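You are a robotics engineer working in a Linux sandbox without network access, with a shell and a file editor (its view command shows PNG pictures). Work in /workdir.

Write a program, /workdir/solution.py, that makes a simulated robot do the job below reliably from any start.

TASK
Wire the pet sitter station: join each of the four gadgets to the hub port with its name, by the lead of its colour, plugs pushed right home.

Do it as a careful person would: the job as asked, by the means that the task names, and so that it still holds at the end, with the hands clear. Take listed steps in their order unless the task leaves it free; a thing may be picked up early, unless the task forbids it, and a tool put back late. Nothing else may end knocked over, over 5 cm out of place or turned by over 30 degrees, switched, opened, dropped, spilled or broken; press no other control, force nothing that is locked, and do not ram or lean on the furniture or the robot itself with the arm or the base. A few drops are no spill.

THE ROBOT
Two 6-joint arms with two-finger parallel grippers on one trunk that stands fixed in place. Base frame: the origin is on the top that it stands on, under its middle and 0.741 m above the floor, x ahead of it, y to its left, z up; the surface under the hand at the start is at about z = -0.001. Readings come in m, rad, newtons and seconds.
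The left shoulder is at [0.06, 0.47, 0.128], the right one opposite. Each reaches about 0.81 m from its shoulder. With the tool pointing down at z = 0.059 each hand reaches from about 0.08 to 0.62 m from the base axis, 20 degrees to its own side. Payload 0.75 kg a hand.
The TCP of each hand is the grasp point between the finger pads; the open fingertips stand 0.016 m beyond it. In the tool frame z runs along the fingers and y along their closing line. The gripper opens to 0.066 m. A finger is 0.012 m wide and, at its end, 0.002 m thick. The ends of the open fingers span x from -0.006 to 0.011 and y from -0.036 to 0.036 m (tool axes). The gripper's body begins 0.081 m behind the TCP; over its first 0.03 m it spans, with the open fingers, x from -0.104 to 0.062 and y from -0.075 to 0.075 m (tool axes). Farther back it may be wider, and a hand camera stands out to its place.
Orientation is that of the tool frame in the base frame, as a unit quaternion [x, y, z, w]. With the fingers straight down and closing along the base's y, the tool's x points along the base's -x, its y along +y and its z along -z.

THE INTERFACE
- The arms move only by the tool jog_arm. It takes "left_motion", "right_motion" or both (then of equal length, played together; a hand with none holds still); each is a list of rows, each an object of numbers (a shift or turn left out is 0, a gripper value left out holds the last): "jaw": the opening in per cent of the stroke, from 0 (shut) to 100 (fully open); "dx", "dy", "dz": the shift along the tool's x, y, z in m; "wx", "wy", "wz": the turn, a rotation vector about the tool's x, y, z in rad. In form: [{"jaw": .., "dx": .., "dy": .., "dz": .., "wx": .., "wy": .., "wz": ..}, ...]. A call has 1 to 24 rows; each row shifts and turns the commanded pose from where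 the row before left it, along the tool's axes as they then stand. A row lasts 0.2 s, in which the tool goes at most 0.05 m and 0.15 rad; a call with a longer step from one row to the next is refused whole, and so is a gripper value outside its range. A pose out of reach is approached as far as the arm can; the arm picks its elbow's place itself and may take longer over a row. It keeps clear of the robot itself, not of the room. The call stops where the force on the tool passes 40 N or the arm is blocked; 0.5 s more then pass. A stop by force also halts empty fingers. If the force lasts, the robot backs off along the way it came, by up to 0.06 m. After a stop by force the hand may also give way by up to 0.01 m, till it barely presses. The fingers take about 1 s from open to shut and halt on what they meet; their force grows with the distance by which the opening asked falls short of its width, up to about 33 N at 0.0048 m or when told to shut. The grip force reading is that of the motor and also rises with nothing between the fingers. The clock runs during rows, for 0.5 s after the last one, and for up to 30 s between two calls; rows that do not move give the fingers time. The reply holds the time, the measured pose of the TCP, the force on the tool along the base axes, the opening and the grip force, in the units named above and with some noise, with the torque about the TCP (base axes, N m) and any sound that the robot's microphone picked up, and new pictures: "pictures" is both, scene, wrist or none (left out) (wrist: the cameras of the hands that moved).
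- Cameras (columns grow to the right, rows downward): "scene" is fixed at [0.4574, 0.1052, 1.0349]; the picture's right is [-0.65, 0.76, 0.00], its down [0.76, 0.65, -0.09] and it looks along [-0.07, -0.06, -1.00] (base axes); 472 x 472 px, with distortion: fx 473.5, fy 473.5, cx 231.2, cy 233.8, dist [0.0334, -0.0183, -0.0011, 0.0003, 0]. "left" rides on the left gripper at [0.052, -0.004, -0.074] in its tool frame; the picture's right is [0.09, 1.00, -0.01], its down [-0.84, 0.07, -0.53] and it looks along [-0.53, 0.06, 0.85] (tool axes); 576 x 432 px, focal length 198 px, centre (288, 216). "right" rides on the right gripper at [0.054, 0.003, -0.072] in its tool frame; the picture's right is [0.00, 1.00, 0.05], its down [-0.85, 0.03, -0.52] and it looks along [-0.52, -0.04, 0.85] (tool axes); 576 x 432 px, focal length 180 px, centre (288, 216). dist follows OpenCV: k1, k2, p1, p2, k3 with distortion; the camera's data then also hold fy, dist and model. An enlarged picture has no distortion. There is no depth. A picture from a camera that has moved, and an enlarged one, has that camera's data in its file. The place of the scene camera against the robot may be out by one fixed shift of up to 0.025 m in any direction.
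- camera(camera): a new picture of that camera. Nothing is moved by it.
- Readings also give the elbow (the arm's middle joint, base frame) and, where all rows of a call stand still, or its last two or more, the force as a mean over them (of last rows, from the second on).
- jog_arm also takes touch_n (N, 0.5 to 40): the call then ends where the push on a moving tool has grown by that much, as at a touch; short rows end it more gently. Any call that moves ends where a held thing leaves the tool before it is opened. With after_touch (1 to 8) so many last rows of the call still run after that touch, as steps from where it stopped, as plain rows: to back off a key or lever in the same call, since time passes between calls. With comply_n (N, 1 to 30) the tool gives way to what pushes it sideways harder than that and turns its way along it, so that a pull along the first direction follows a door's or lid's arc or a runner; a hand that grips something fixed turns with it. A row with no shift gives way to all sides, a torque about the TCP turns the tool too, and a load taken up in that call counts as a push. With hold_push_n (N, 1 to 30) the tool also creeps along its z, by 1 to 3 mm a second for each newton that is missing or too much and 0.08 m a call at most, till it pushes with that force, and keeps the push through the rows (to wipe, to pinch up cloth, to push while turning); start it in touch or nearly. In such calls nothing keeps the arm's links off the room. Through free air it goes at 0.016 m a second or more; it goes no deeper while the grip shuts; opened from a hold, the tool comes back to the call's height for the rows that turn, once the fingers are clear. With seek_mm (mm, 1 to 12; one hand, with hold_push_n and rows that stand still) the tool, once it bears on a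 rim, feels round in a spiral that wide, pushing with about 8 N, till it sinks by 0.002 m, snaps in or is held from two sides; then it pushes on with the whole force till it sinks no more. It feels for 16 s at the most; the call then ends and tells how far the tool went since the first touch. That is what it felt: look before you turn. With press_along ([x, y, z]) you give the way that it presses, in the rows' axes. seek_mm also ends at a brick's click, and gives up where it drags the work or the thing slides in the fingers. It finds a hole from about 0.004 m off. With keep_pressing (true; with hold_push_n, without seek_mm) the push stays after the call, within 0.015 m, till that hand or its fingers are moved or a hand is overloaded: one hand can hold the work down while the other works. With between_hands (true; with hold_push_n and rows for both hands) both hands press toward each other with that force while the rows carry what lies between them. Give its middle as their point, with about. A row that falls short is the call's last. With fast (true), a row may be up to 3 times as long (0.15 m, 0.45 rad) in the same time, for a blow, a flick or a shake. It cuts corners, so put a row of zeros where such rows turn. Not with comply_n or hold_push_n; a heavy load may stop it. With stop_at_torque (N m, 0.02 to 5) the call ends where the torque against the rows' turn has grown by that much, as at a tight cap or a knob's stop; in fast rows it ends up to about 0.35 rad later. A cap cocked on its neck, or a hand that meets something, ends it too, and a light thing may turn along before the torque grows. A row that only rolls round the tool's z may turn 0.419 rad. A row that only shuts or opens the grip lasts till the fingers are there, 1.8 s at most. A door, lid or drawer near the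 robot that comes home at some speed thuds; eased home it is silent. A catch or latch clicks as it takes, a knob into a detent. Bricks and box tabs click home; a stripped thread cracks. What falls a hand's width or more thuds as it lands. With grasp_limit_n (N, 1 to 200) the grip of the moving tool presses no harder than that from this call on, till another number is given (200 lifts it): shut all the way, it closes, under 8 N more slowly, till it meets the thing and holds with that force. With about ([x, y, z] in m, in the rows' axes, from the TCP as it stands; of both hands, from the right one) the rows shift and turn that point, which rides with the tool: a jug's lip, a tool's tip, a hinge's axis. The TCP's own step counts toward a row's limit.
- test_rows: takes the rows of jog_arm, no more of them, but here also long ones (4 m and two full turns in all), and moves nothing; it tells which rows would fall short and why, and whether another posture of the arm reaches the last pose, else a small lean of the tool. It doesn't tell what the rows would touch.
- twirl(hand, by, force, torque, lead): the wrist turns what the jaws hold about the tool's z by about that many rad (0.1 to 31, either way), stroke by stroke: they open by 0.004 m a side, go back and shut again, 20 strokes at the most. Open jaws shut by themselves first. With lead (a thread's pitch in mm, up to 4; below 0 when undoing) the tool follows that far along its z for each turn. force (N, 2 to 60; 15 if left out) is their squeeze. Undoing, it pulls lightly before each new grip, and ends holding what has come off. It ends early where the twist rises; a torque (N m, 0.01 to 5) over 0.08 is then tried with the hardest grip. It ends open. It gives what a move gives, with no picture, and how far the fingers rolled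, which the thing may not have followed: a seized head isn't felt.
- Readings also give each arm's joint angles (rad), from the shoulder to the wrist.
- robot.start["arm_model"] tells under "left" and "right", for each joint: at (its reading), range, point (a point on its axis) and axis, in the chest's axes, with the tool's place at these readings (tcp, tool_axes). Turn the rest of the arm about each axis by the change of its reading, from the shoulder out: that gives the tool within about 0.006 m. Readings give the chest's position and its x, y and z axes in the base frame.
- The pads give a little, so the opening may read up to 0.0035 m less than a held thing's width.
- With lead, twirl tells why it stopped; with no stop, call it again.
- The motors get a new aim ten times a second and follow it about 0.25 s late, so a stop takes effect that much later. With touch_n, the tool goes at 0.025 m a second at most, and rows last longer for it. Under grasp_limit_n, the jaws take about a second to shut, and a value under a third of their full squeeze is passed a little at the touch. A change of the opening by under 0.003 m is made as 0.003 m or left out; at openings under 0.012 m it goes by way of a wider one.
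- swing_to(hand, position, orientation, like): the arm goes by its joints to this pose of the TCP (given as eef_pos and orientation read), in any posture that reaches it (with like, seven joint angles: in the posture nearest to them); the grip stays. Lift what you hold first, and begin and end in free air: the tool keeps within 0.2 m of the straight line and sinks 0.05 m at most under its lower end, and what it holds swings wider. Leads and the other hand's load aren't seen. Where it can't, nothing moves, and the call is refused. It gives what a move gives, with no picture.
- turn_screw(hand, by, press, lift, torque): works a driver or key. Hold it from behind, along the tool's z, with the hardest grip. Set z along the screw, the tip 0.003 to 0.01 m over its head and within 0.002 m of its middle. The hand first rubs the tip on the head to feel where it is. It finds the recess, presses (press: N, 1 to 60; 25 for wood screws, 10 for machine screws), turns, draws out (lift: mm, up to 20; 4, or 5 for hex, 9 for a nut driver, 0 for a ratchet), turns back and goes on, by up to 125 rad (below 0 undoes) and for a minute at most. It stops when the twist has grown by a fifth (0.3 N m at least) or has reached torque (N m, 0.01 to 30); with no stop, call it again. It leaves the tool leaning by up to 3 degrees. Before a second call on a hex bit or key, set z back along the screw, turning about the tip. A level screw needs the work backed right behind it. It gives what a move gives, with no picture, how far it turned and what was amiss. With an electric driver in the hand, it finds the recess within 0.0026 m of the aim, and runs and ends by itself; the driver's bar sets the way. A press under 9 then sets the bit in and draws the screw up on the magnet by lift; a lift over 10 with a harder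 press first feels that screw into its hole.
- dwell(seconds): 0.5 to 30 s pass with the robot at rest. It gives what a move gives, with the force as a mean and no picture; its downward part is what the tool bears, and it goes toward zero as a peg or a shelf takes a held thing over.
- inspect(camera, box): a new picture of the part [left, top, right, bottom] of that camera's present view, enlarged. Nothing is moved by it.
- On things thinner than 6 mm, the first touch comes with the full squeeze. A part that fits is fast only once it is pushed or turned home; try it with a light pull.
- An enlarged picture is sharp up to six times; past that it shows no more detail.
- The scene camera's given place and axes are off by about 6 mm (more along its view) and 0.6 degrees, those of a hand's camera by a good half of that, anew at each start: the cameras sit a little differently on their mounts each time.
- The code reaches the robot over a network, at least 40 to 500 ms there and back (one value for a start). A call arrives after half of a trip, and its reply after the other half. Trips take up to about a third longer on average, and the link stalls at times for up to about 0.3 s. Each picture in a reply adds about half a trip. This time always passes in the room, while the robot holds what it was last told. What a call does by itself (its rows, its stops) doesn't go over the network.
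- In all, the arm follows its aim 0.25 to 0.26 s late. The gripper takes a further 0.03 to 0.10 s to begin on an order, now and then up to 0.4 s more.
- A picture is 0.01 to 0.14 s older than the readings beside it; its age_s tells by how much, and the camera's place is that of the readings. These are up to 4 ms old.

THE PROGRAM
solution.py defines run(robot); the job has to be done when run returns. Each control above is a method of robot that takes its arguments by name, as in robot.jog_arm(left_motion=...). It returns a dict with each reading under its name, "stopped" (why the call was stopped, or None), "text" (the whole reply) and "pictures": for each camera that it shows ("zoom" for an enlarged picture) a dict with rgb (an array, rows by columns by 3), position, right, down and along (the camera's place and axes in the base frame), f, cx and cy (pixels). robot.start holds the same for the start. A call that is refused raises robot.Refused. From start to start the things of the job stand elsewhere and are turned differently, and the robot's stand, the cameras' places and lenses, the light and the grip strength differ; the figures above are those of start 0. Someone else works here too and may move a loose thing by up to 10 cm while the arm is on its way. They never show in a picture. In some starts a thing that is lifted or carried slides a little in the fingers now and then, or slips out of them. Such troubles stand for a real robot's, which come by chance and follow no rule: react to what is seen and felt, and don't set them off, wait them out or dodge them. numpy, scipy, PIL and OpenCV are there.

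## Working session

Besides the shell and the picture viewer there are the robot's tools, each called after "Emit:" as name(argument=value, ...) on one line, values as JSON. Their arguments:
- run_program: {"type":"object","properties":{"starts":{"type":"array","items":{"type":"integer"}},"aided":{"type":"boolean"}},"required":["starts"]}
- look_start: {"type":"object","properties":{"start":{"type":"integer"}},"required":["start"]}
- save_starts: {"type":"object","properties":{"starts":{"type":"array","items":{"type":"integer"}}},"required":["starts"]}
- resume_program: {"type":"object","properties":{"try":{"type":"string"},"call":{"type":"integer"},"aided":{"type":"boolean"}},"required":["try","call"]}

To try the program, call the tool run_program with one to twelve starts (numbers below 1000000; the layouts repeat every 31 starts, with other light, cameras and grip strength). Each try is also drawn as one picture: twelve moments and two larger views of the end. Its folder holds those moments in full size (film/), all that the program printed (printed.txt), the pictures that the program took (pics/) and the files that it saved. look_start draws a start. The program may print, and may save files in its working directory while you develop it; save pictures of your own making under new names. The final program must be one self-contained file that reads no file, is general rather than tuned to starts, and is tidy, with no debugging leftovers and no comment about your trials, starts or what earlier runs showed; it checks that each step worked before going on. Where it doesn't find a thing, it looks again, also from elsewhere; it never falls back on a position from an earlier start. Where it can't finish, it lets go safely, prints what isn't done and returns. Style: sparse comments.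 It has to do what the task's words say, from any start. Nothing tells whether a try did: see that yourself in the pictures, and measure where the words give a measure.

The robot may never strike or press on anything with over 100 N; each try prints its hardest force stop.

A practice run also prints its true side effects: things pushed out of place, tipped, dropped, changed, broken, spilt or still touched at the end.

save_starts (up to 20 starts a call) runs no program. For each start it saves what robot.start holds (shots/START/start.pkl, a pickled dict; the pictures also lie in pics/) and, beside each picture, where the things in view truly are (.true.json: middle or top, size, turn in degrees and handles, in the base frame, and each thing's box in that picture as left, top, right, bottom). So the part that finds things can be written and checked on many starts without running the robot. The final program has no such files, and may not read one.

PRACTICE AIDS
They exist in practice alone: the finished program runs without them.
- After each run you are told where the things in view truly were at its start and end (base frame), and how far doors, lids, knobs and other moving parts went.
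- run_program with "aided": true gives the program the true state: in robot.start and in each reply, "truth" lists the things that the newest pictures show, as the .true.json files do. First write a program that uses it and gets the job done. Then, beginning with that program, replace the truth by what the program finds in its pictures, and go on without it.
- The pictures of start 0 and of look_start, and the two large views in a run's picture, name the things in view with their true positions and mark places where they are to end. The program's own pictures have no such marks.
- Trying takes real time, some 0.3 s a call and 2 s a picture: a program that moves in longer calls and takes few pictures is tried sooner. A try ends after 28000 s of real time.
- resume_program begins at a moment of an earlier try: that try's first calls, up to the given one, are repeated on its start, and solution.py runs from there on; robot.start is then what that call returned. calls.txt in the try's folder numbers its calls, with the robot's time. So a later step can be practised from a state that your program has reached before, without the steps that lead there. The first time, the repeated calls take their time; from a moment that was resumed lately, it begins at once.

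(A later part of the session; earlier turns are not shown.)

```bash
cd /workdir && cat p/1geo.py p/2model.py p/3vision.py
```

```text
"""Wire the pet sitter station: each gadget to the hub port of its name, by the lead of its colour."""
import itertools
from collections import Counter, namedtuple
from contextlib import suppress

import cv2
import numpy as np
from numpy.linalg import inv, norm
from scipy.spatial import cKDTree
from scipy.spatial.transform import Rotation

MM = 0.001
DEG = np.pi / 180


# ---------------------------------------------------------------- poses (4 x 4, single or stacked)

def shift(x=0.0, y=0.0, z=0.0):
    p = np.stack(np.broadcast_arrays(x, y, z), -1)
    T = np.tile(np.eye(4), p.shape[:-1] + (1, 1))
    T[..., :3, 3] = p
    return T


def turn(axis, angle):
    T = np.tile(np.eye(4), np.shape(angle) + (1, 1))
    i, j = {'x': (1, 2), 'y': (2, 0), 'z': (0, 1)}[axis]
    T[..., i, i] = T[..., j, j] = np.cos(angle)
    T[..., j, i] = np.sin(angle)
    T[..., i, j] = -np.sin(angle)
    return T


def spin(vector):
    T = np.eye(4)
    T[:3, :3] = cv2.Rodrigues(np.asarray(vector, float))[0]
    return T


def rotvec(T):
    return Rotation.from_matrix(T[..., :3, :3]).as_rotvec()


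def yaw_of(T):
    return np.arctan2(T[..., 1, 0], T[..., 0, 0])


def apply(T, points):
    moved = np.asarray(points) @ np.swapaxes(T[..., :3, :3], -1, -2)
    return moved + (T[:3, 3] if T.ndim == 2 else T[..., None, :3, 3])


def nudge(T, x, pivot=np.zeros(3)):
    D = spin(x[3:6])
    D[:3, 3] = x[:3] + pivot - D[:3, :3] @ pivot
    return T @ D


def blend(A, B, t):
    T = A @ spin(t * rotvec(inv(A) @ B))
    T[:3, 3] += t * (B[:3, 3] - A[:3, 3])
    return T


def combinations(*axes):
    return [a.ravel() for a in np.meshgrid(*axes, indexing='ij')]


# ---------------------------------------------------------------- arm kinematics

SIDE = {'left': -1, 'right': 1}
UPPER_ARM, FOREARM, HAND, BEND = 0.3059, 0.3, 0.1997, 0.196
STRETCH = 0.601
LOW = np.array([-3.03, -1.75, BEND + 0.1, -3.03, 0.15, -3.035])
HIGH = np.array([3.03, 1.21, 3.05, 3.03, 2.18, 3.035])


def shoulder(side):
    return np.array([0.06, -0.47 * side, 0.128])


def links(side, q):
    base = shift(*shoulder(side)) @ turn('z', side * q[..., 0])
    elbow = base @ turn('y', q[..., 1] + BEND) @ shift(z=UPPER_ARM)
    wrist = elbow @ turn('y', q[..., 2] - BEND) @ shift(z=FOREARM)
    roll = turn('z', side * q[..., 3]) @ turn('y', q[..., 4]) @ turn('z', side * q[..., 5])
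    return base, elbow, wrist, wrist @ roll @ shift(z=HAND)


def forward(side, q):
    return links(side, q)[-1]


def to_wrist(side, T):
    return T[..., :3, 3] - HAND * T[..., :3, 2] - shoulder(side)


def joints(side, T):
    w = to_wrist(side, T)
    waist = np.arctan2(w[..., 1], w[..., 0])
    bend = np.arccos(np.clip(((w * w).sum(-1) - UPPER_ARM ** 2 - FOREARM ** 2) / (2 * UPPER_ARM * FOREARM), -1, 1))
    lift = np.arctan2(norm(w[..., :2], axis=-1), w[..., 2])
    lift = lift - np.arctan2(FOREARM * np.sin(bend), UPPER_ARM + FOREARM * np.cos(bend))
    M = turn('y', -lift - bend) @ turn('z', -waist) @ T
    return np.stack([side * waist, lift - BEND, bend + BEND, side * np.arctan2(M[..., 1, 2], M[..., 0, 2]),
                     np.arccos(np.clip(M[..., 2, 2], -1, 1)), side * np.arctan2(M[..., 2, 1], -M[..., 2, 0])], -1)


def jacobian(side, q):
    return (forward(side, q + 1e-5 * np.eye(6)) - forward(side, q))[:, :3, 3].T / 1e-5


def within_reach(side, T):
    """T, leaning toward the shoulder as little as the arm's length allows."""
    for _ in range(200):
        w = to_wrist(side, T)
        if norm(w) <= STRETCH and joints(side, T)[1] < HIGH[1] - 0.01:
            break
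        axis = T[:3, :3].T @ np.cross(T[:3, 2], w)
        T = T @ spin(0.005 * axis / norm(axis))
    return T


# ---------------------------------------------------------------- shapes, in mm at nominal size
# Station frame: x out of the ported face, y along it from the hub's middle, z up from the board.
# Plug frame: x from the front of the body toward the cable, y across its width.

COLOURS = ('green', 'black', 'blue', 'red')
PORTS = [('blue', -270), ('green', -168), ('green', -69), ('blue', -23),
         ('black', 23), ('red', 69), ('red', 165), ('black', 270)]
PORT_Z, BAR_Z, LABEL_Z = 39.8, 23.5, 59.6
HOLE = {'green': (4.6,), 'black': (6.6,), 'blue': (13.2, 9.2), 'red': (13.3, 5.7)}
TIP = {'green': (3.5,), 'black': (5.5,), 'blue': (12, 8), 'red': (12, 4.5)}
TIP_LENGTH = {'green': 14, 'black': 10, 'blue': 13, 'red': 9}
CABLE_LENGTH = 355
WIDTH = {'green': 14, 'black': 14, 'blue': 17, 'red': 18}
LABEL = {'green': ('SPEAKER', 5.5, (-16.82, -11.42, -6.04, -0.67, 5.33, 10.76, 16.26)),
         'black': ('TREATS', 6.65, (-16.54, -9.84, -2.99, 3.68, 9.58, 15.83)),
         'blue': ('CAMERA', 6.05, (-16.3, -9.9, -3.0, 3.62, 9.9, 16.07)),
         'red': ('LASER', 7.77, (-15.87, -8.47, -0.55, 7.23, 15.13))}
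FONT = {
    'A': [(-12, 100, -49, 0, -28, 0, -19, 26, 19, 26, 28, 0, 49, 0, 12, 100), (0, 84, 14, 41, -14, 41)],
    'C': [(-15, 101, -30, 93, -42, 78, -47, 51, -42, 25, -28, 7, -8, -2, 15, -2, 35, 7, 47, 25, 31, 32, 21, 18, 4, 13,
           -14, 18, -26, 37, -25, 67, -14, 83, 3, 88, 18, 84, 28, 71, 46, 77, 35, 93, 12, 102)],
    'E': [(-41, 100, -41, 0, 41, 0, 41, 16, -20, 16, -20, 43, 33, 43, 33, 58, -20, 58, -20, 84, 38, 84, 38, 100)],
    'K': [(-45, 100, -45, 0, -25, 0, -25, 36, -12, 46, 22, 0, 46, 0, 2, 57, 42, 100, 19, 100, -25, 55, -25, 100)],
    'L': [(-37, 100, -37, 0, 37, 0, 37, 16, -17, 16, -17, 100)],
    'M': [(-51, 100, -51, 0, -33, 0, -33, 80, -8, 0, 8, 0, 33, 80, 33, 0, 51, 0, 51, 100, 23, 100, 0, 24, -23, 100)],
    'P': [(-41, 100, -41, 0, -21, 0, -21, 35, 17, 37, 33, 47, 41, 66, 38, 83, 28, 94, 11, 100),
          (-21, 85, 13, 84, 21, 74, 20, 60, 9, 51, -21, 51)],
    'R': [(-45, 100, -45, 0, -25, 0, -25, 38, 0, 38, 23, 0, 46, 0, 19, 42, 36, 53, 42, 72, 34, 91, 12, 100),
          (-25, 84, 14, 83, 21, 75, 21, 63, 11, 54, -25, 54)],
    'S': [(-22, 98, -38, 84, -36, 61, -23, 50, 16, 39, 24, 28, 15, 15, -12, 15, -24, 29, -43, 25, -33, 7, -13, -1,
           13, -1, 35, 8, 43, 30, 33, 51, -14, 65, -20, 75, -11, 85, 13, 85, 21, 74, 40, 78, 31, 95, 4, 102)],
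    'T': [(-43, 100, -43, 84, -10, 84, -10, 0, 10, 0, 10, 84, 43, 84, 43, 100)]}


def box(xs, ys, zs):
    return np.array(list(itertools.product(xs, ys, zs)), float)


def section(size):
    """Anticlockwise outline of a circle (diameter,) or a rectangle (width, height)."""
    if len(size) == 2:
        return np.array([(-1, -1), (1, -1), (1, 1), (-1, 1)]) * size / 2
    a = np.arange(24) * np.pi / 12
    return np.c_[np.cos(a), np.sin(a)] * size[0] / 2


def rounded(width, height, radius):
    a = (np.arange(20) + 0.5) * np.pi / 10
    ring = np.c_[np.cos(a), np.sin(a)]
    return radius * ring + np.sign(ring) * (np.array([width, height]) / 2 - radius)


def loft(axis, *rings):
    return np.vstack([np.insert(ring, axis, at, 1) for at, ring in rings])


def plug_parts(colour, scale):
    """Body, boot and tip, each as the corners of a convex solid."""
    body, tip = rounded(WIDTH[colour] - 0.15, 13.85, 2.5), section(TIP[colour])
    parts = [loft(0, (0, body), (30, body)), loft(0, (30, section((8.4,))), (42, section((5.4,)))),
             loft(0, (0, tip), (-TIP_LENGTH[colour], tip))]
    return [part * MM * scale for part in parts]


def port_marks(colour, y, scale, lettering=True):
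    """Outlines of the hole, the colour bar and the name, with the ink on their left."""
    shapes = [section(HOLE[colour]) + (y, PORT_Z), section((28, 4)) + (y, BAR_Z)]
    word, height, middles = LABEL[colour]
    for letter, middle in zip(word, middles if lettering else ()):
        shapes += [(np.reshape(s, (-1, 2)) - (0, 50)) * height / 100 + (y + middle, LABEL_Z) for s in FONT[letter]]
    return [loft(0, (0, shape)) * MM * scale for shape in shapes]


def finger_parts(opening):
    """Both blades, then both roots, in the tool frame."""
    blade = [(8.4, .3, 15.6), (-1.2, .3, 15.6), (8.4, 1.8, 15.6), (-1.2, 1.8, 15.6),
             (-25.4, 6.75, -50), (18.65, 26.9, -38), (18.65, 6.75, -38)]
    root = [(18, 6, -38), (18, 27, -38), (27, 7, -47), (27, 29, -47), (31, 8, -57), (31, 29, -57),
            (22, 8, -66), (22, 29, -66), (-25.4, 6.75, -50), (-29, 7.5, -62), (-20, 8, -85), (-20, 29, -85)]
    return [(np.array(part) * MM + (0, opening / 2, 0)) * (1, sign, 1) for part in (blade, root) for sign in (1, -1)]


# middle x, middle y, depth, width, bottom, top, radius of the upright edges, colour
SOLIDS = [(-44.7, 0, 89.4, 636, 0, 15, 3, (90, 55, 30)),
          (-32, -270, 64, 64, 15, 72, 4, (200, 190, 180)),
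          (-36, -168, 72, 72, 15, 116, 4, (130, 120, 115)),
          (-40, 0, 80, 190, 15, 70, 4, (205, 195, 180)),
          (-32, 165, 64, 64, 15, 72, 4, (190, 170, 140)),
          (-42, 270, 84, 84, 15, 76, 4, (95, 140, 115)),
          (-32, -270, 50, 50, 72, 118, 25, (205, 195, 185)),
          (-32, 165, 42, 42, 72, 106, 21, (50, 45, 42)),
          (-42, 270, 70, 70, 76, 118, 35, (150, 100, 55))]
BOARD_SIZE, BOARD_COLOUR = (342, 864), (165, 140, 108)
# lower and upper corners, in the tool frame: slide rail, camera, bracket, wrist
HOUSING = [((-40, -75, -112), (18, 75, -83)), ((35, -25, -120), (72, 25, -72)),
           ((-120, -28, -140), (-65, 28, -94)), ((-65, -35, -190), (35, 35, -112))]


def station_parts(scale):
    return [loft(2, *[(z, rounded(depth, width, radius) + (x, y)) for z in (bottom, top)]) * MM * scale
            for x, y, depth, width, bottom, top, radius, _ in SOLIDS]


def edge_points(corners, count):
    return np.vstack([np.linspace(a, b, count) for a, b in itertools.combinations(corners, 2)])


def blade_points(opening):
    edges = [(0, 6), (1, 4), (2, 5), (3, 5)]
    along = np.array([0, 0.1, 0.2, 0.3, 0.42, 0.55, 0.7, 0.85, 1, 1.2])[:, None]
    return np.vstack([b[i] + along * (b[j] - b[i]) for b in finger_parts(opening)[:2] for i, j in edges])


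def housing_points():
    return np.unique(np.vstack([edge_points(box(*zip(*part)), 3) for part in HOUSING]), axis=0) * MM


def station_distance(points, scale):
    """Distance of points in the station frame from the station; below zero inside it."""
    x, y, z = np.moveaxis(points.astype(np.float32) / np.float32(MM * scale), -1, 0)
    nearest = np.inf
    for cx, cy, depth, width, _, top, radius, _ in SOLIDS:
        a, b = abs(x - cx) - depth / 2 + radius, abs(y - cy) - width / 2 + radius
        a = np.hypot(np.maximum(a, 0), np.maximum(b, 0)) + np.minimum(np.maximum(a, b), 0) - radius
        b = z - top
        nearest = np.minimum(nearest, np.hypot(np.maximum(a, 0), np.maximum(b, 0)) + np.minimum(np.maximum(a, b), 0))
    return nearest * MM * scale


# ---------------------------------------------------------------- fitting shapes to pictures

class View:
    def __init__(self, picture):
        self.rgb = picture['rgb'].astype(np.float32)
        self.size = np.array(self.rgb.shape[1::-1])
        self.focal = picture['f']
        self.centre = np.array([picture['cx'], picture['cy']]) - 0.5
        u, _, v = np.linalg.svd(np.column_stack([picture['right'], picture['down'], picture['along']]))
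        self.pose = shift(*picture['position'])
        self.pose[:3, :3] = u @ v
        self.free = np.ones(self.rgb.shape[:2], np.float32)

    def pixels(self, T, points):
        p = apply(T, points)
        return p[..., :2] / np.maximum(p[..., 2:], MM) * self.focal + self.centre

    def per_mm(self, T, point):
        return self.focal * MM / max(apply(T, point)[2], 0.05)

    def cover(self, T, parts, grow=0):
        mask = np.zeros(self.rgb.shape[:2], np.uint8)
        for part in parts:
            hull = cv2.convexHull(np.clip(self.pixels(T, part), -2e4, 2e4).round().astype(np.int32))
            cv2.fillConvexPoly(mask, hull, 1)
            cv2.polylines(mask, [hull], True, 1, int(2 * grow + 1))
        return mask

    def hide(self, T, parts, grow):
        self.free = self.free * (1 - self.cover(T, parts, grow))

    def hide_other_leads(self, colour):
        hues = lead_colours(cv2.GaussianBlur(self.rgb, (0, 0), 1.5), np.median(self.rgb[self.free > 0], axis=0))
        mask = np.any([hues[other] > 0.7 for other in COLOURS if other not in (colour, 'black')], axis=0).astype(np.uint8)
        self.free = self.free * (1 - cv2.dilate(cv2.erode(mask, np.ones((5, 5))), np.ones((13, 13))))

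    def darkness(self):
        return -np.log(cv2.GaussianBlur(self.rgb.mean(2), (0, 0), 0.7) + 25)

    def logarithm(self):
        return np.log(cv2.GaussianBlur(self.rgb, (0, 0), 0.8) + 20)

    def tint(self, colour):
        r, g, b = self.logarithm().transpose(2, 0, 1)
        return {'red': r - g, 'blue': b - r, 'green': 1.5 * (g - r), 'black': -np.max([r, g, b + 0.3], 0)}[colour]

    def trace(self, T, polygons, gap):
        """Points about gap pixels apart along closed polygons, with their normals in the picture."""
        points, normals = [np.zeros((0, 3))], [np.zeros((0, 2))]
        for polygon in polygons:
            loop = np.vstack([polygon, polygon[:1]])
            step = np.diff(self.pixels(T, loop), axis=0)
            length = norm(step, axis=1) + 1e-9
            run = np.r_[0, np.cumsum(length)]
            count = int(np.clip(run[-1] / gap, 4, 1500))
            at = (np.arange(count) + 0.5) * run[-1] / count
            i = np.searchsorted(run, at, 'right') - 1
            t = ((at - run[i]) / length[i])[:, None]
            points.append(loop[i] * (1 - t) + loop[i + 1] * t)
            normals.append(step[i, ::-1] * (-1, 1) / length[i, None])
        return np.vstack(points), np.vstack(normals)

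    def silhouette(self, T, parts, gap):
        hulls = [cv2.convexHull(self.pixels(T, p).astype(np.float32), None, True, False)[:, 0] for p in parts]
        return self.trace(T, [part[hull] for part, hull in zip(parts, hulls)], gap)


def lead_colours(rgb, ground):
    """How surely, from 0 to 1, each pixel has each lead's colour, given the colour of the board."""
    r, g, b = np.moveaxis(np.log((rgb + 8) / (ground + 8)), -1, 0)
    hues = {'red': (r - g - 0.3) / 0.4, 'blue': np.minimum((b - r - 0.35) / 0.4, (b - g - 0.1) / 0.2),
            'green': np.minimum((g - r - 0.15) / 0.25, (g - b + 0.05) / 0.15)}
    hues = {colour: np.clip(value, 0, 1) for colour, value in hues.items()}
    hues['black'] = np.clip((-r - 0.5) / 0.35, 0, 1) * np.clip((b - r + 0.15) / 0.15, 0, 1)
    hues['black'] *= np.clip(1 - 2 * np.maximum(hues['red'], np.maximum(hues['green'], hues['blue'] - 0.4)), 0, 1)
    return {colour: value.astype(np.float32) for colour, value in hues.items()}


def sample(image, uv):
    grid = np.asarray(uv, np.float32).reshape(-1, uv.shape[-2], 2)
    return cv2.remap(image, grid, None, cv2.INTER_LINEAR).reshape(uv.shape[:-1] + image.shape[2:])


def nearest_edges(image, uv, normals, reach):
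    """Offset and strength of the best fall in value along each normal (in colour: of any change)."""
    at = np.arange(-np.ceil(reach) - 2, np.ceil(reach) + 2.1)
    profile = sample(image, uv[:, None] + at[:, None] * normals[:, None])
    fall = profile[:, :-2] - profile[:, 2:]
    if fall.ndim == 3:
        fall = norm(fall, axis=2)
    peaks = fall[:, 1:-1] * (fall[:, 1:-1] >= np.maximum(fall[:, :-2], fall[:, 2:]))
    k = np.argmax(peaks / (1 + (at[2:-2] / reach) ** 2), 1)
    i = np.arange(len(k))
    a, b, c = fall[i, k], fall[i, k + 1], fall[i, k + 2]
    return at[k + 2] + np.clip(0.5 * (a - c) / np.minimum(a - 2 * b + c, -1e-9), -1, 1), np.maximum(peaks[i, k], 0)


def solve(residual, weight, x, rounds=4):
    """Robust least squares; x is in units of its prior spread."""
    unit = np.eye(len(x))
    for _ in range(rounds):
        r = residual(x)
        J = np.column_stack([(residual(x + 1e-3 * e) - r) / 1e-3 for e in unit])
        w = weight / (1 + r * r)
        x = x - np.linalg.solve((J.T * w) @ J + unit, J.T @ (w * r) + x)
    return x


def edge_maps(image, free, shrink, pad):
    """For 16 directions, how clearly the value falls that way at each pixel."""
    gy, gx = np.gradient(cv2.GaussianBlur(image, (0, 0), 0.5 * shrink)[::shrink, ::shrink])
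    size = np.hypot(gx, gy) + 1e-6
    maps = []
    for a in np.arange(16) * np.pi / 8:
        m = (np.maximum(-(gx * np.cos(a) + gy * np.sin(a)) / size, 0) ** 4 * np.minimum(size / 0.08, 1)).astype('f4')
        maps.append(np.pad((0.5 * (m + cv2.dilate(m, np.ones((3, 3)))) - 0.2) * free[::shrink, ::shrink], pad))
    return maps


def best_shift(maps, uv, normals, reach):
    """The shift of an outline, within reach, that matches the edge maps (padded by twice that) best."""
    span = 2 * reach + 1
    score = np.zeros((span, span), np.float32)
    ways = np.round(np.arctan2(normals[:, 1], normals[:, 0]) * 8 / np.pi).astype(int) % 16
    for (u, v), way in zip((np.round(uv).astype(int) + reach).tolist(), ways):
        if 0 <= u <= maps[0].shape[1] - span and 0 <= v <= maps[0].shape[0] - span:
            score += maps[way][v:v + span, u:u + span]
    v, u = np.unravel_index(score.argmax(), score.shape)
    return score[v, u], np.array([u, v]) - reach


def fit(view, image, outline, guess, pivot, spread, within):
    """Pose of a shape in the camera's frame, and the share of its outline that the picture shows there.

    outline(T, gap, fine) gives its points and normals; it is sought up to within mm from the guess.
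    """
    per_mm = view.per_mm(guess, pivot)

    def pose(x):
        return nudge(guess, x * spread, pivot)

    def refine(x):
        for reach in np.maximum(np.array([1.8, 1.0, 0.7, 0.5]) * per_mm, 1.5):
            points, normals = outline(pose(x), max(0.5 * per_mm, 1.5), per_mm > 4 or reach < max(1.5 * per_mm, 1.6))
            uv = view.pixels(pose(x), points)
            seen = sample(view.free, uv) > 0.99 if len(uv) else np.zeros(0, bool)
            if seen.sum() < 25:
                return 0.0, x
            points, normals, uv = points[seen], normals[seen], uv[seen]
            offset, strength = nearest_edges(image, uv, normals, reach)
            weight = np.minimum(strength / 0.15, 1) ** 2
            x = solve(lambda y: (((view.pixels(pose(y), points) - uv) * normals).sum(1) - offset) / (0.35 * reach),
                      0.3 * weight, x, 3)
        return np.mean(weight * (abs(offset) < 0.6 * reach)), x

    quality, best = refine(np.zeros(6))
    points, normals = outline(guess, 1.5 * per_mm, per_mm > 4)
    if quality > 0.85 or not len(points):
        return pose(best), quality
    shrink = max(1, int(per_mm / 1.7))
    reach = int(within * per_mm / shrink) + 1
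    maps = edge_maps(image, view.free, shrink, 2 * reach)
    trials = []
    for x in np.random.default_rng(0).normal(size=(30 + 10 * int(within), 6)) * (0.9, 0.3, 0.9, 0.9, 0.6, 0.9):
        uv = view.pixels(pose(x), points)
        score, offset = best_shift(maps, uv / shrink, normals, reach)
        trials.append((score, uv + offset * shrink))
    for _, uv in sorted(trials, key=lambda trial: -trial[0])[:6]:
        weight = 100 * np.repeat(sample(view.free, uv), 2)
        found = refine(solve(lambda y: (view.pixels(pose(y), points) - uv).ravel() / (20 * per_mm), weight, np.zeros(6)))
        if found[0] > quality:
            quality, best = found
        if quality > 0.85:
            break
    return pose(best), quality


def fit_face(view, guess, scale, y, spread, within):
    """The station's pose from the marks on its face around y."""
    def outline(T, gap, fine):
        marks = []
        for colour, at in PORTS:
            middle = np.array([0, at, PORT_Z]) * MM * scale
            inside = np.abs(view.pixels(T, middle) - view.size / 2) < view.size / 2 + 25 * view.per_mm(T, middle)
            if inside.all() and apply(T, middle)[2] > 0.05:
                marks += port_marks(colour, at, scale, fine and view.per_mm(T, middle) > 1.5)
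        return view.trace(T, marks, gap)
    return fit(view, view.darkness(), outline, guess, np.array([0, y, 0.04]), spread, within)


def fit_plug(view, guess, scale, colour, spread, within):
    body, boot, _ = plug_parts(colour, scale)

    def outline(T, gap, fine):
        found = []
        for part, other in ((body, boot), (boot, body)):
            points, normals = view.silhouette(T, [part], gap)
            outer = sample(view.cover(T, [other], 1), view.pixels(T, points)) == 0
            outer &= points[:, 0] < 41 * MM * scale
            found.append((points[outer], normals[outer]))
        return [np.vstack(column) for column in zip(*found)]
    return fit(view, view.tint(colour), outline, guess, np.array([0.015, 0, 0]), spread, within)


def fit_tilted_plug(view, guess, scale, colour, spread, within, rolls=(0, -30, 30, 90, -60, 60)):
    """The same for a plug that may be pitched or rolled far from the guess."""
    rolls = rolls[:3] if len(TIP[colour]) == 1 else rolls
    best = (-1, guess, 0)
    for pitch, roll in sorted(itertools.product((0, -18, 18, -36), rolls), key=norm):
        tilted = nudge(guess, np.r_[0, 0, 0, 0, pitch, 0] * DEG, np.array([0.02, 0, 0])) @ turn('x', roll * DEG)
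        pose, quality = fit_plug(view, tilted, scale, colour, spread, within)
        best = max(best, (quality - 0.017 * np.hypot(pitch, roll) ** 0.5, pose, quality), key=lambda found: found[0])
        if best[0] > 0.76:
            break
    return best[1:]


def fit_mount(view, mount, opening):
    """The hand camera's pose on the tool, set right by where it sees the fingers."""
    image, T = view.darkness(), inv(mount)
    points, normals = view.silhouette(T, finger_parts(opening)[:2], 2)
    points, normals = points[points[:, 2] > -0.02], normals[points[:, 2] > -0.02]
    offsets = np.column_stack(combinations(*[np.arange(-10, 11)] * 3)) * MM
    uv = view.pixels(T, points[None, ::2] - offsets[:, None])
    contrast = sample(image, uv - 2 * normals[::2]) - sample(image, uv + 2 * normals[::2])
    x = offsets[np.minimum(contrast, 0.6).mean(1).argmax()] / 0.004
    for reach in (4, 2, 2):
        uv = view.pixels(T, points - 0.004 * x)
        offset, strength = nearest_edges(image, uv, normals, reach)
        x = solve(lambda y: (((view.pixels(T, points - 0.004 * y) - uv) * normals).sum(1) - offset) / 0.4,
                  strength > 0.1, x)
    return shift(*0.004 * x) @ mount


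def spread_of(mm, degrees):
    return np.r_[np.ones(3) * mm * MM, np.ones(3) * degrees * DEG]
```

```bash
cd /workdir && cat p/4scene.py p/5hand.py
```

```text
# ---------------------------------------------------------------- the work as the scene camera shows it

class Setback(Exception):
    """A step did not work."""


def plan_view(view, T, image, xs, ys, z):
    """What an image shows on a level plane: rows along xs, columns along ys."""
    grid = np.stack(np.broadcast_arrays(xs[:, None], ys[None], z), -1)
    return sample(image, view.pixels(T, grid))


class Scene:
    """Knows the station's pose and size; loose plugs and cables are given in the station's frame."""
    XS, YS = np.arange(-80, 300) * MM, np.arange(-500, 500) * MM

    def __init__(self, robot):
        self.robot = robot
        self.lens = View(robot.start['pictures']['scene'])
        self.camera = self.lens.pose
        self.station, self.scale, self.calibrated = None, 0.97, False
        self.views, self.loose, self.cables, self.filled = [], {}, {}, set()

    def port(self, index):
        return shift(-0.7 * MM, PORTS[index][1] * MM * self.scale, PORT_Z * MM * self.scale)

    def zoom(self, box):
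        return View(self.robot.inspect(camera='scene', box=[int(edge) for edge in box])['pictures']['zoom'])

    def tile(self, ys):
        uv = self.lens.pixels(inv(self.camera) @ self.station, box((-0.11, 0.26), ys, (0.03,)))
        side = min(np.ptp(uv, axis=0).max(), self.lens.size.min())
        low = np.clip((uv.min(0) + uv.max(0) - side) / 2, 0, self.lens.size - side)
        return self.zoom(np.r_[low, low + side])

    def drawing_order(self, T):
        eye = inv(T)[:2, 3] / MM
        return sorted(range(len(SOLIDS)), key=lambda i: (i > 0, -abs(SOLIDS[i][1] - eye[1]), SOLIDS[i][4]))

    def find_station(self):
        """A rough pose, from matching a drawing of the station to the whole view."""
        view = self.zoom((0, 0, *self.lens.size))
        step, middle = 0.004, shift(0.35, 0.05, 0.004)

        def flat(rgb, frame, xs, ys):
            logs = np.log(cv2.GaussianBlur(rgb, (0, 0), 1.5) + 20)
            return plan_view(view, inv(self.camera) @ frame, 2.5 * logs - 1.5 * logs.mean(2, keepdims=True),
                             np.arange(*xs) * step, np.arange(*ys) * step, 0.06)

        matches = []
        scales = [self.scale] if self.calibrated else [0.91, 0.97, 1.03]
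        for scale, yaw in itertools.product(scales, np.arange(-24, 25, 2) * DEG):
            frame = middle @ turn('z', yaw)
            T, parts = inv(self.camera) @ frame, station_parts(scale)
            drawing = np.full_like(view.rgb, BOARD_COLOUR)
            for i in self.drawing_order(T):
                drawing[view.cover(T, [parts[i]]) > 0] = SOLIDS[i][-1]
            score = cv2.matchTemplate(flat(view.rgb, frame, (-93, 76), (-155, 155)),
                                      flat(drawing, frame, (-23, 6), (-85, 85)), cv2.TM_CCOEFF_NORMED)
            place = (np.array(np.unravel_index(score.argmax(), score.shape)) - 70) * step
            matches.append((score.max(), frame @ shift(*place), scale))
        score, station, scale = max(matches, key=lambda match: match[0])
        if score < 0.4:
            raise Setback('the station is not in view')
        self.station, self.scale = station, scale

    def station_outline(self, view, T, scale):
        parts, order = station_parts(scale), self.drawing_order(T)
        found = []
        for rank, i in enumerate(order):
            if SOLIDS[i][6] < 10:
                points, normals = view.silhouette(T, [parts[i]], 3)
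                front = view.cover(T, [parts[j] for j in order[rank + 1:]], 3)
                seen = sample(front, view.pixels(T, points)) == 0
                found.append((points[seen], normals[seen]))
        return [np.vstack(column) for column in zip(*found)]

    def fit_station(self):
        """Refine the station's pose on its edges; until calibrated, also its size and the camera's lean."""
        spread = np.r_[0.02, 0.02, 0.05, np.array([0.05, 0.01]) * (not self.calibrated)]
        last = self.station

        def state(x):
            x = x * spread
            return inv(self.camera) @ last @ turn('x', x[4]), shift(x[0], x[1]) @ turn('z', x[2]), self.scale + x[3]

        x = np.zeros(5)
        images = [view.logarithm() for view in self.views]
        for reach in (16, 10, 6, 4, 3, 3):
            (camera, station, scale), edges, weights, hits = state(x), [], [], []
            for view, image in zip(self.views, images):
                points, normals = self.station_outline(view, camera @ station, scale)
                uv = view.pixels(camera @ station, points)
                offset, strength = nearest_edges(image, uv, normals, reach)
                inside = (abs(uv - view.size / 2) < view.size / 2 - reach - 5).all(1)
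                weights.append(inside * np.minimum(strength / 0.15, 1) ** 2)
                hits.append((weights[-1] * (abs(offset) < 2))[inside])
                edges.append((view, points / scale, uv + offset[:, None] * normals, normals))

            def residual(y):
                camera, station, scale = state(y)
                return np.concatenate([((view.pixels(camera @ station, points * scale) - uv) * normals).sum(1)
                                       for view, points, uv, normals in edges]) / (0.35 * reach)

            x = solve(residual, 0.3 * np.concatenate(weights), x)
        if np.concatenate(hits).mean() < 0.62:
            return False
        camera, station, self.scale = state(x)
        self.camera, self.station = last @ inv(camera), last @ station
        self.q = np.concatenate(hits).mean(), x * spread  #DBG
        return True

    def calibrate(self):
        """The board's size is fixed, so how large it looks gives the camera's distance and the station's size."""
        T, ratios = inv(self.camera) @ self.station, np.arange(0.9, 1.1, 0.002)
        scores = np.zeros(len(ratios))
        for view in self.views:
            image = view.logarithm()
            for k, ratio in enumerate(ratios):
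                rim = (rounded(*BOARD_SIZE, 12) + (120, 0)) * ratio + (SOLIDS[0][0] * self.scale, 0)
                points, normals = view.trace(T, [loft(2, (0, rim)) * MM], 4)
                uv = view.pixels(T, points)
                inside = (abs(uv - view.size / 2) < view.size / 2 - 6).all(1) & (points[:, 0] > 0)
                contrast = norm(sample(image, uv - 2 * normals) - sample(image, uv + 2 * normals), axis=1)
                scores[k] += np.sqrt(contrast[inside]).sum()
        ratio = ratios[np.convolve(scores, np.bartlett(9), 'same').argmax()]
        middle = self.camera[:3, 3] + (self.station[:3, 3] - self.camera[:3, 3]) / ratio
        self.camera = shift(z=self.station[2, 3] - middle[2]) @ self.camera
        self.station[:2, 3] = middle[:2]
        self.scale, self.calibrated = self.scale / ratio, True

    def survey(self):
        """Find the station, the loose plugs and the cables."""
        for afresh in (self.station is None, True):
            if afresh:
                self.find_station()
            self.views = [self.tile(ys) for ys in ((-0.47, -0.12), (-0.17, 0.17), (0.12, 0.47))]
            if self.fit_station():
                break
        else:
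            raise Setback('the station does not show clearly')
        if not self.calibrated:
            self.calibrate()
        hues = self.colour_maps()
        for colour in COLOURS:
            wanted = 2 - sum(PORTS[index][0] == colour for index in self.filled)
            self.loose[colour] = self.find_plugs(hues[colour], colour, wanted)
            rows, columns = np.nonzero(hues[colour][::2, ::2] > 0.6)
            self.cables[colour] = np.c_[self.XS[2 * rows], self.YS[2 * columns]]

    def colour_maps(self):
        T = inv(self.camera) @ self.station
        total, weight = 0, 1e-6
        for view in self.views:
            hidden = view.cover(T, station_parts(self.scale), 3)
            for index in self.filled:
                hidden |= view.cover(T @ self.port(index), plug_parts(PORTS[index][0], self.scale), 3)
            central = np.outer(*[np.bartlett(n) ** 2 for n in hidden.shape]).astype(np.float32)
            share = plan_view(view, T, central * (1 - hidden), self.XS, self.YS, 0.007)[..., None]
            total, weight = total + share * plan_view(view, T, view.rgb, self.XS, self.YS, 0.007), weight + share
        rgb, seen = total / weight, weight[..., 0] > 1e-4
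        ground = np.median(rgb[110:300, 120:-120][seen[110:300, 120:-120]], axis=0)
        rgb[~seen] = ground
        self.rgb = rgb  #DBG
        return {colour: cv2.morphologyEx(hue, cv2.MORPH_TOPHAT, np.ones((41, 41)))
                for colour, hue in lead_colours(rgb, ground).items()}

    def find_plugs(self, hue, colour, wanted):
        T = inv(self.camera) @ self.station
        dx, dy = np.mgrid[-20:21, -20:21] * 2 / self.scale
        small = cv2.blur(hue, (3, 3))[::2, ::2]
        yaws, scores = np.arange(0, 360, 10) * DEG, []
        for yaw in yaws:
            x, y = dx * np.cos(yaw) + dy * np.sin(yaw) + 15, abs(dy * np.cos(yaw) - dx * np.sin(yaw))
            edge = np.interp(x, (-1, 0, 30, 31, 42, 50, 51), (-4, WIDTH[colour] / 2, WIDTH[colour] / 2, 4.2, 2.7, 2, 0))
            inner, outer = y < edge, (y > edge + 3) & (y < 18) & (x > -12) & (x < 46)
            scores.append(cv2.filter2D(small, -1, (inner / inner.sum() - outer / outer.sum()).astype(np.float32),
                                       borderType=cv2.BORDER_CONSTANT))
        scores, found = np.array(scores), []
        while wanted and len(found) < wanted + 2 and scores.max() > 0.42:
            k, row, column = np.unravel_index(scores.argmax(), scores.shape)
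            guess = shift(self.XS[2 * row], self.YS[2 * column], 7 * MM * self.scale) @ turn('z', yaws[k]) @ shift(-0.015)
            view = min(self.views, key=lambda v: abs(v.pixels(T, guess[:3, 3]) - v.size / 2).max())
            seen, quality = fit_plug(view, T @ guess, self.scale, colour, spread_of((3, 3, 0), (0, 0, 8)), 4)
            found.append((scores[k, row, column] + quality, inv(T) @ seen))
            scores[:, max(row - 6, 0):row + 7, max(column - 6, 0):column + 7] = 0
        plugs = []
        for score, plug in sorted(found, key=lambda item: -item[0]):
            middle = apply(plug, (0.015, 0, 0))
            apart = all((abs(apply(inv(other), middle) - (0.018, 0, 0)) > (0.028, 0.011, 1)).any() for other in plugs)
            if score > 1.05 and apart:
                plugs.append(plug)
        self.scores = getattr(self, 'scores', []) + [sorted([round(float(f[0]), 2) for f in found])[::-1]]  #DBG
        return plugs[:wanted]


# ---------------------------------------------------------------- one arm with its camera

class Hand:
    """Poses are true ones: the readings, set right by what the hand's camera last saw."""
    STROKE = 0.066
    STIFFNESS = np.array([81, 250, 250, 53, 82, 20])
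    FRICTION = np.array([0.005, 0.014, 0.009, 0.005, 0.004, 0.004])
    SAG = np.array([0, -0.019, -0.009, 0, 0, 0])
    LAG = SAG + np.outer((-1, 1), FRICTION)
    PARK = np.array([-0.3, -0.4, 1.7, 0, 1.8, -2.2])

    def __init__(self, robot, name):
        self.robot, self.name, self.side = robot, name, SIDE[name]
        self.note(robot.start)
        self.aim = joints(self.side, self.read)
        self.lag = self.LAG.copy()
        self.lens = View(robot.start['pictures'][name])
        self.given_mount = inv(self.read) @ self.lens.pose
        self.mount = fit_mount(self.lens, self.given_mount, self.opening)
        self.offset, self.tilt = np.zeros(3), np.eye(4)
        self.partner = None

    def note(self, reply):
        self.read = shift(*reply[self.name + '_eef_pos'])
        self.read[:3, :3] = Rotation.from_quat(reply[self.name + '_orientation']).as_matrix()
        self.force = np.array(reply.get(self.name + '_mean force', reply[self.name + '_wrist_force']))
        self.opening = reply[self.name + '_width']

    @property
    def angles(self):
        return joints(self.side, self.read)

    @property
    def pose(self):
        T = self.tilt @ self.read
        T[:3, 3] = self.read[:3, 3] + self.offset
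        return T

    def seen_at(self, T):
        self.offset = T[:3, 3] - self.read[:3, 3]
        self.tilt = spin(rotvec(T @ inv(self.read)))

    def reading_for(self, T):
        R = inv(self.tilt) @ T
        R[..., :3, 3] = T[..., :3, 3] - self.offset
        return R

    def angles_for(self, T):
        return joints(self.side, within_reach(self.side, self.reading_for(T)))

    @staticmethod
    def load(q):
        """The shoulder's sag and friction grow with the arm's reach."""
        return np.array([1, 2 * (UPPER_ARM * np.sin(q[1] + BEND) + FOREARM * np.sin(q[1] + q[2])), 1, 1, 1, 1]).clip(0.3)

    def present_lag(self):
        return np.clip((self.aim - self.angles) / self.load(self.angles), -0.06, 0.04)

    def play(self, aims, opening=None, **options):
        """Command these joint angles in turn, at least one row for each."""
        rows = []
        for aim in np.clip(aims, LOW, HIGH):
            for count in itertools.count(1):
                path = forward(self.side, np.linspace(self.aim, aim, count + 1))
                steps = inv(path[:-1]) @ path[1:]
                if norm(steps[:, :3, 3], axis=1).max() < 0.04 and norm(rotvec(steps), axis=1).max() < 0.145:
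                    break
            for step in np.c_[steps[:, :3, 3], rotvec(steps)].tolist():
                rows.append(dict(zip(('dx', 'dy', 'dz', 'wx', 'wy', 'wz'), step)))
            self.aim = aim
        if opening is not None:
            rows[0]['jaw'] = float(np.clip(100 * opening / self.STROKE, 0, 100))
        for i in range(0, len(rows), 24):
            reply = self.robot.jog_arm(**{self.name + '_motion': rows[i:i + 24]}, **options)
            self.note(reply)
            self.partner.note(reply)
            if reply['stopped'] or 'out of reach' in reply['text']:
                self.aim, self.partner.aim = self.angles, self.partner.angles
                raise Setback(f"{self.name} arm stopped: {reply['stopped'] or 'out of reach'}")
        return reply

    def follow(self, path, opening=None):
        """Take the joints along a path, each aimed ahead by what its friction holds it back."""
        at, aim, aims = self.angles, self.aim, []
        start, way = at, np.zeros(6, int)
        for q in path:
            moving = abs(q - at) > 0.0005
            way = np.where(moving, q > at, way)
            lag = self.lag[way, range(6)] * self.load(q)
            if not aims:
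                aims.append(np.where(moving, at + lag, aim))
            aim, at = np.where(moving, q + lag, aim), np.where(moving, q, at)
            aims.append(aim)
        self.play(aims + [aim] * 2, opening)
        lag = self.present_lag()
        for j in np.flatnonzero((self.angles - start) * (2 * way - 1) > 0.002):
            self.lag[way[j], j] += 0.5 * (lag[j] - self.lag[way[j], j])

    def line(self, start, goal, pace):
        step = inv(start) @ goal
        count = int(max(norm(step[:3, 3]) / pace, norm(rotvec(step)) / 0.12)) + 1
        path = np.array([self.angles_for(blend(start, goal, t)) for t in np.arange(1, count + 1) / count])
        path[::-1, 5] = np.unwrap(path[::-1, 5])
        return path

    def onward(self, goal, pace):
        """A straight line from here that does not roll the wrist the long way round."""
        path = self.line(self.pose, goal, pace)
        path[:, 5] = np.unwrap(np.r_[self.aim[5], path[:, 5]])[1:]
        return path

    def move(self, goal, pace=0.015, opening=None):
        self.follow(self.onward(goal, pace), opening)

    def travel(self, goal, height, opening=None):
        """Up to that height, across, and straight down to the goal."""
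        def raised(T):
            return shift(z=max(height - T[2, 3], 0)) @ T
        up, down = self.onward(raised(self.pose), 0.02), self.line(raised(goal), goal, 0.018)
        across = np.linspace(up[-1], down[0], int(abs((down[0] - up[-1]) * (22, 15, 15, 8, 8, 8)).max()) + 2)
        self.follow(np.vstack([up, across, down]), opening)

    def park(self):
        if not np.array_equal(self.aim, self.PARK):
            if abs(self.present_lag() - self.SAG).max() > 0.03:
                self.relax()
            self.follow(np.vstack([self.onward(shift(z=max(0.18 - self.pose[2, 3], 0)) @ self.pose, 0.025), self.PARK]))
            T = forward(self.side, self.PARK)
            # Rows are relative; one absolute move keeps the reckoned aim equal to the robot's own.
            with suppress(self.robot.Refused):
                self.note(self.robot.swing_to(hand=self.name, position=T[:3, 3].tolist(),
                                              orientation=Rotation.from_matrix(T[:3, :3]).as_quat().tolist(),
                                              like=np.insert(self.PARK, 2, 0).tolist()))
                self.aim, self.lag = self.PARK, self.LAG.copy()

    def run_up(self, goal, offset, tolerance):
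        """Reach the goal from an offset with every joint sliding, which repeats closely enough to be trimmed."""
        q, back = self.onward(goal, 1)[-1], self.onward(shift(*offset) @ goal, 1)[-1]
        way = (q > back).astype(int)
        sign = 2 * way - 1
        stroke = sign * np.maximum(abs(q - back), 0.005)
        for _ in range(4):
            aim = q + self.lag[way, range(6)] * self.load(q)
            self.play([aim - stroke - 2.4 * sign * self.FRICTION] * 2 + [aim - t * stroke for t in (1, .6, .3, .1, 0, 0, 0)])
            self.lag[way, range(6)] = self.present_lag()
            say('#runup', six(self.pose)[:3] - six(goal)[:3], ((self.aim - self.angles) * 1000).round(), way)  #DBG
            if norm(np.cross(self.pose[:3, 3] - goal[:3, 3], offset)) < tolerance * norm(offset):
                break

    def carry_on(self, offset, rows):
        """Shift the tool without turning any joint back into its play."""
        q = self.onward(shift(*offset) @ self.pose, 1)[-1]
        aim = self.aim + q - self.angles
        return self.play(list(np.linspace(self.aim, aim, rows + 1)[1:]) + [aim] * 2)

    def relax(self):
        self.play(np.linspace(self.aim, self.angles + self.SAG * self.load(self.angles), 5))

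    def jaws(self, opening):
        self.play([self.aim] * 2, opening)

    def strain(self, force):
        """How far the soft joints must be aimed past their places for the tool to exert a force."""
        return jacobian(self.side, self.angles).T @ force / self.STIFFNESS

    def overshoot(self, aim):
        return norm(forward(self.side, aim)[:3, 3] - self.read[:3, 3])

    def look(self, points=None):
        """A picture with the fingers masked; given points, one enlarged around them."""
        if points is None:
            view = View(self.robot.camera(camera=self.name)['pictures'][self.name])
        else:
            uv = self.lens.pixels(inv(self.pose @ self.mount), points)
            low = np.clip(uv.min(0), 0, self.lens.size - 40)
            high = np.clip(uv.max(0), low + 40, self.lens.size)
            view = View(self.robot.inspect(camera=self.name, box=np.r_[low, high].astype(int).tolist())['pictures']['zoom'])
        self.read = view.pose @ inv(self.given_mount)
        view.hide(inv(self.mount), finger_parts(self.opening), view.focal / 130 + 1)
        return view
```

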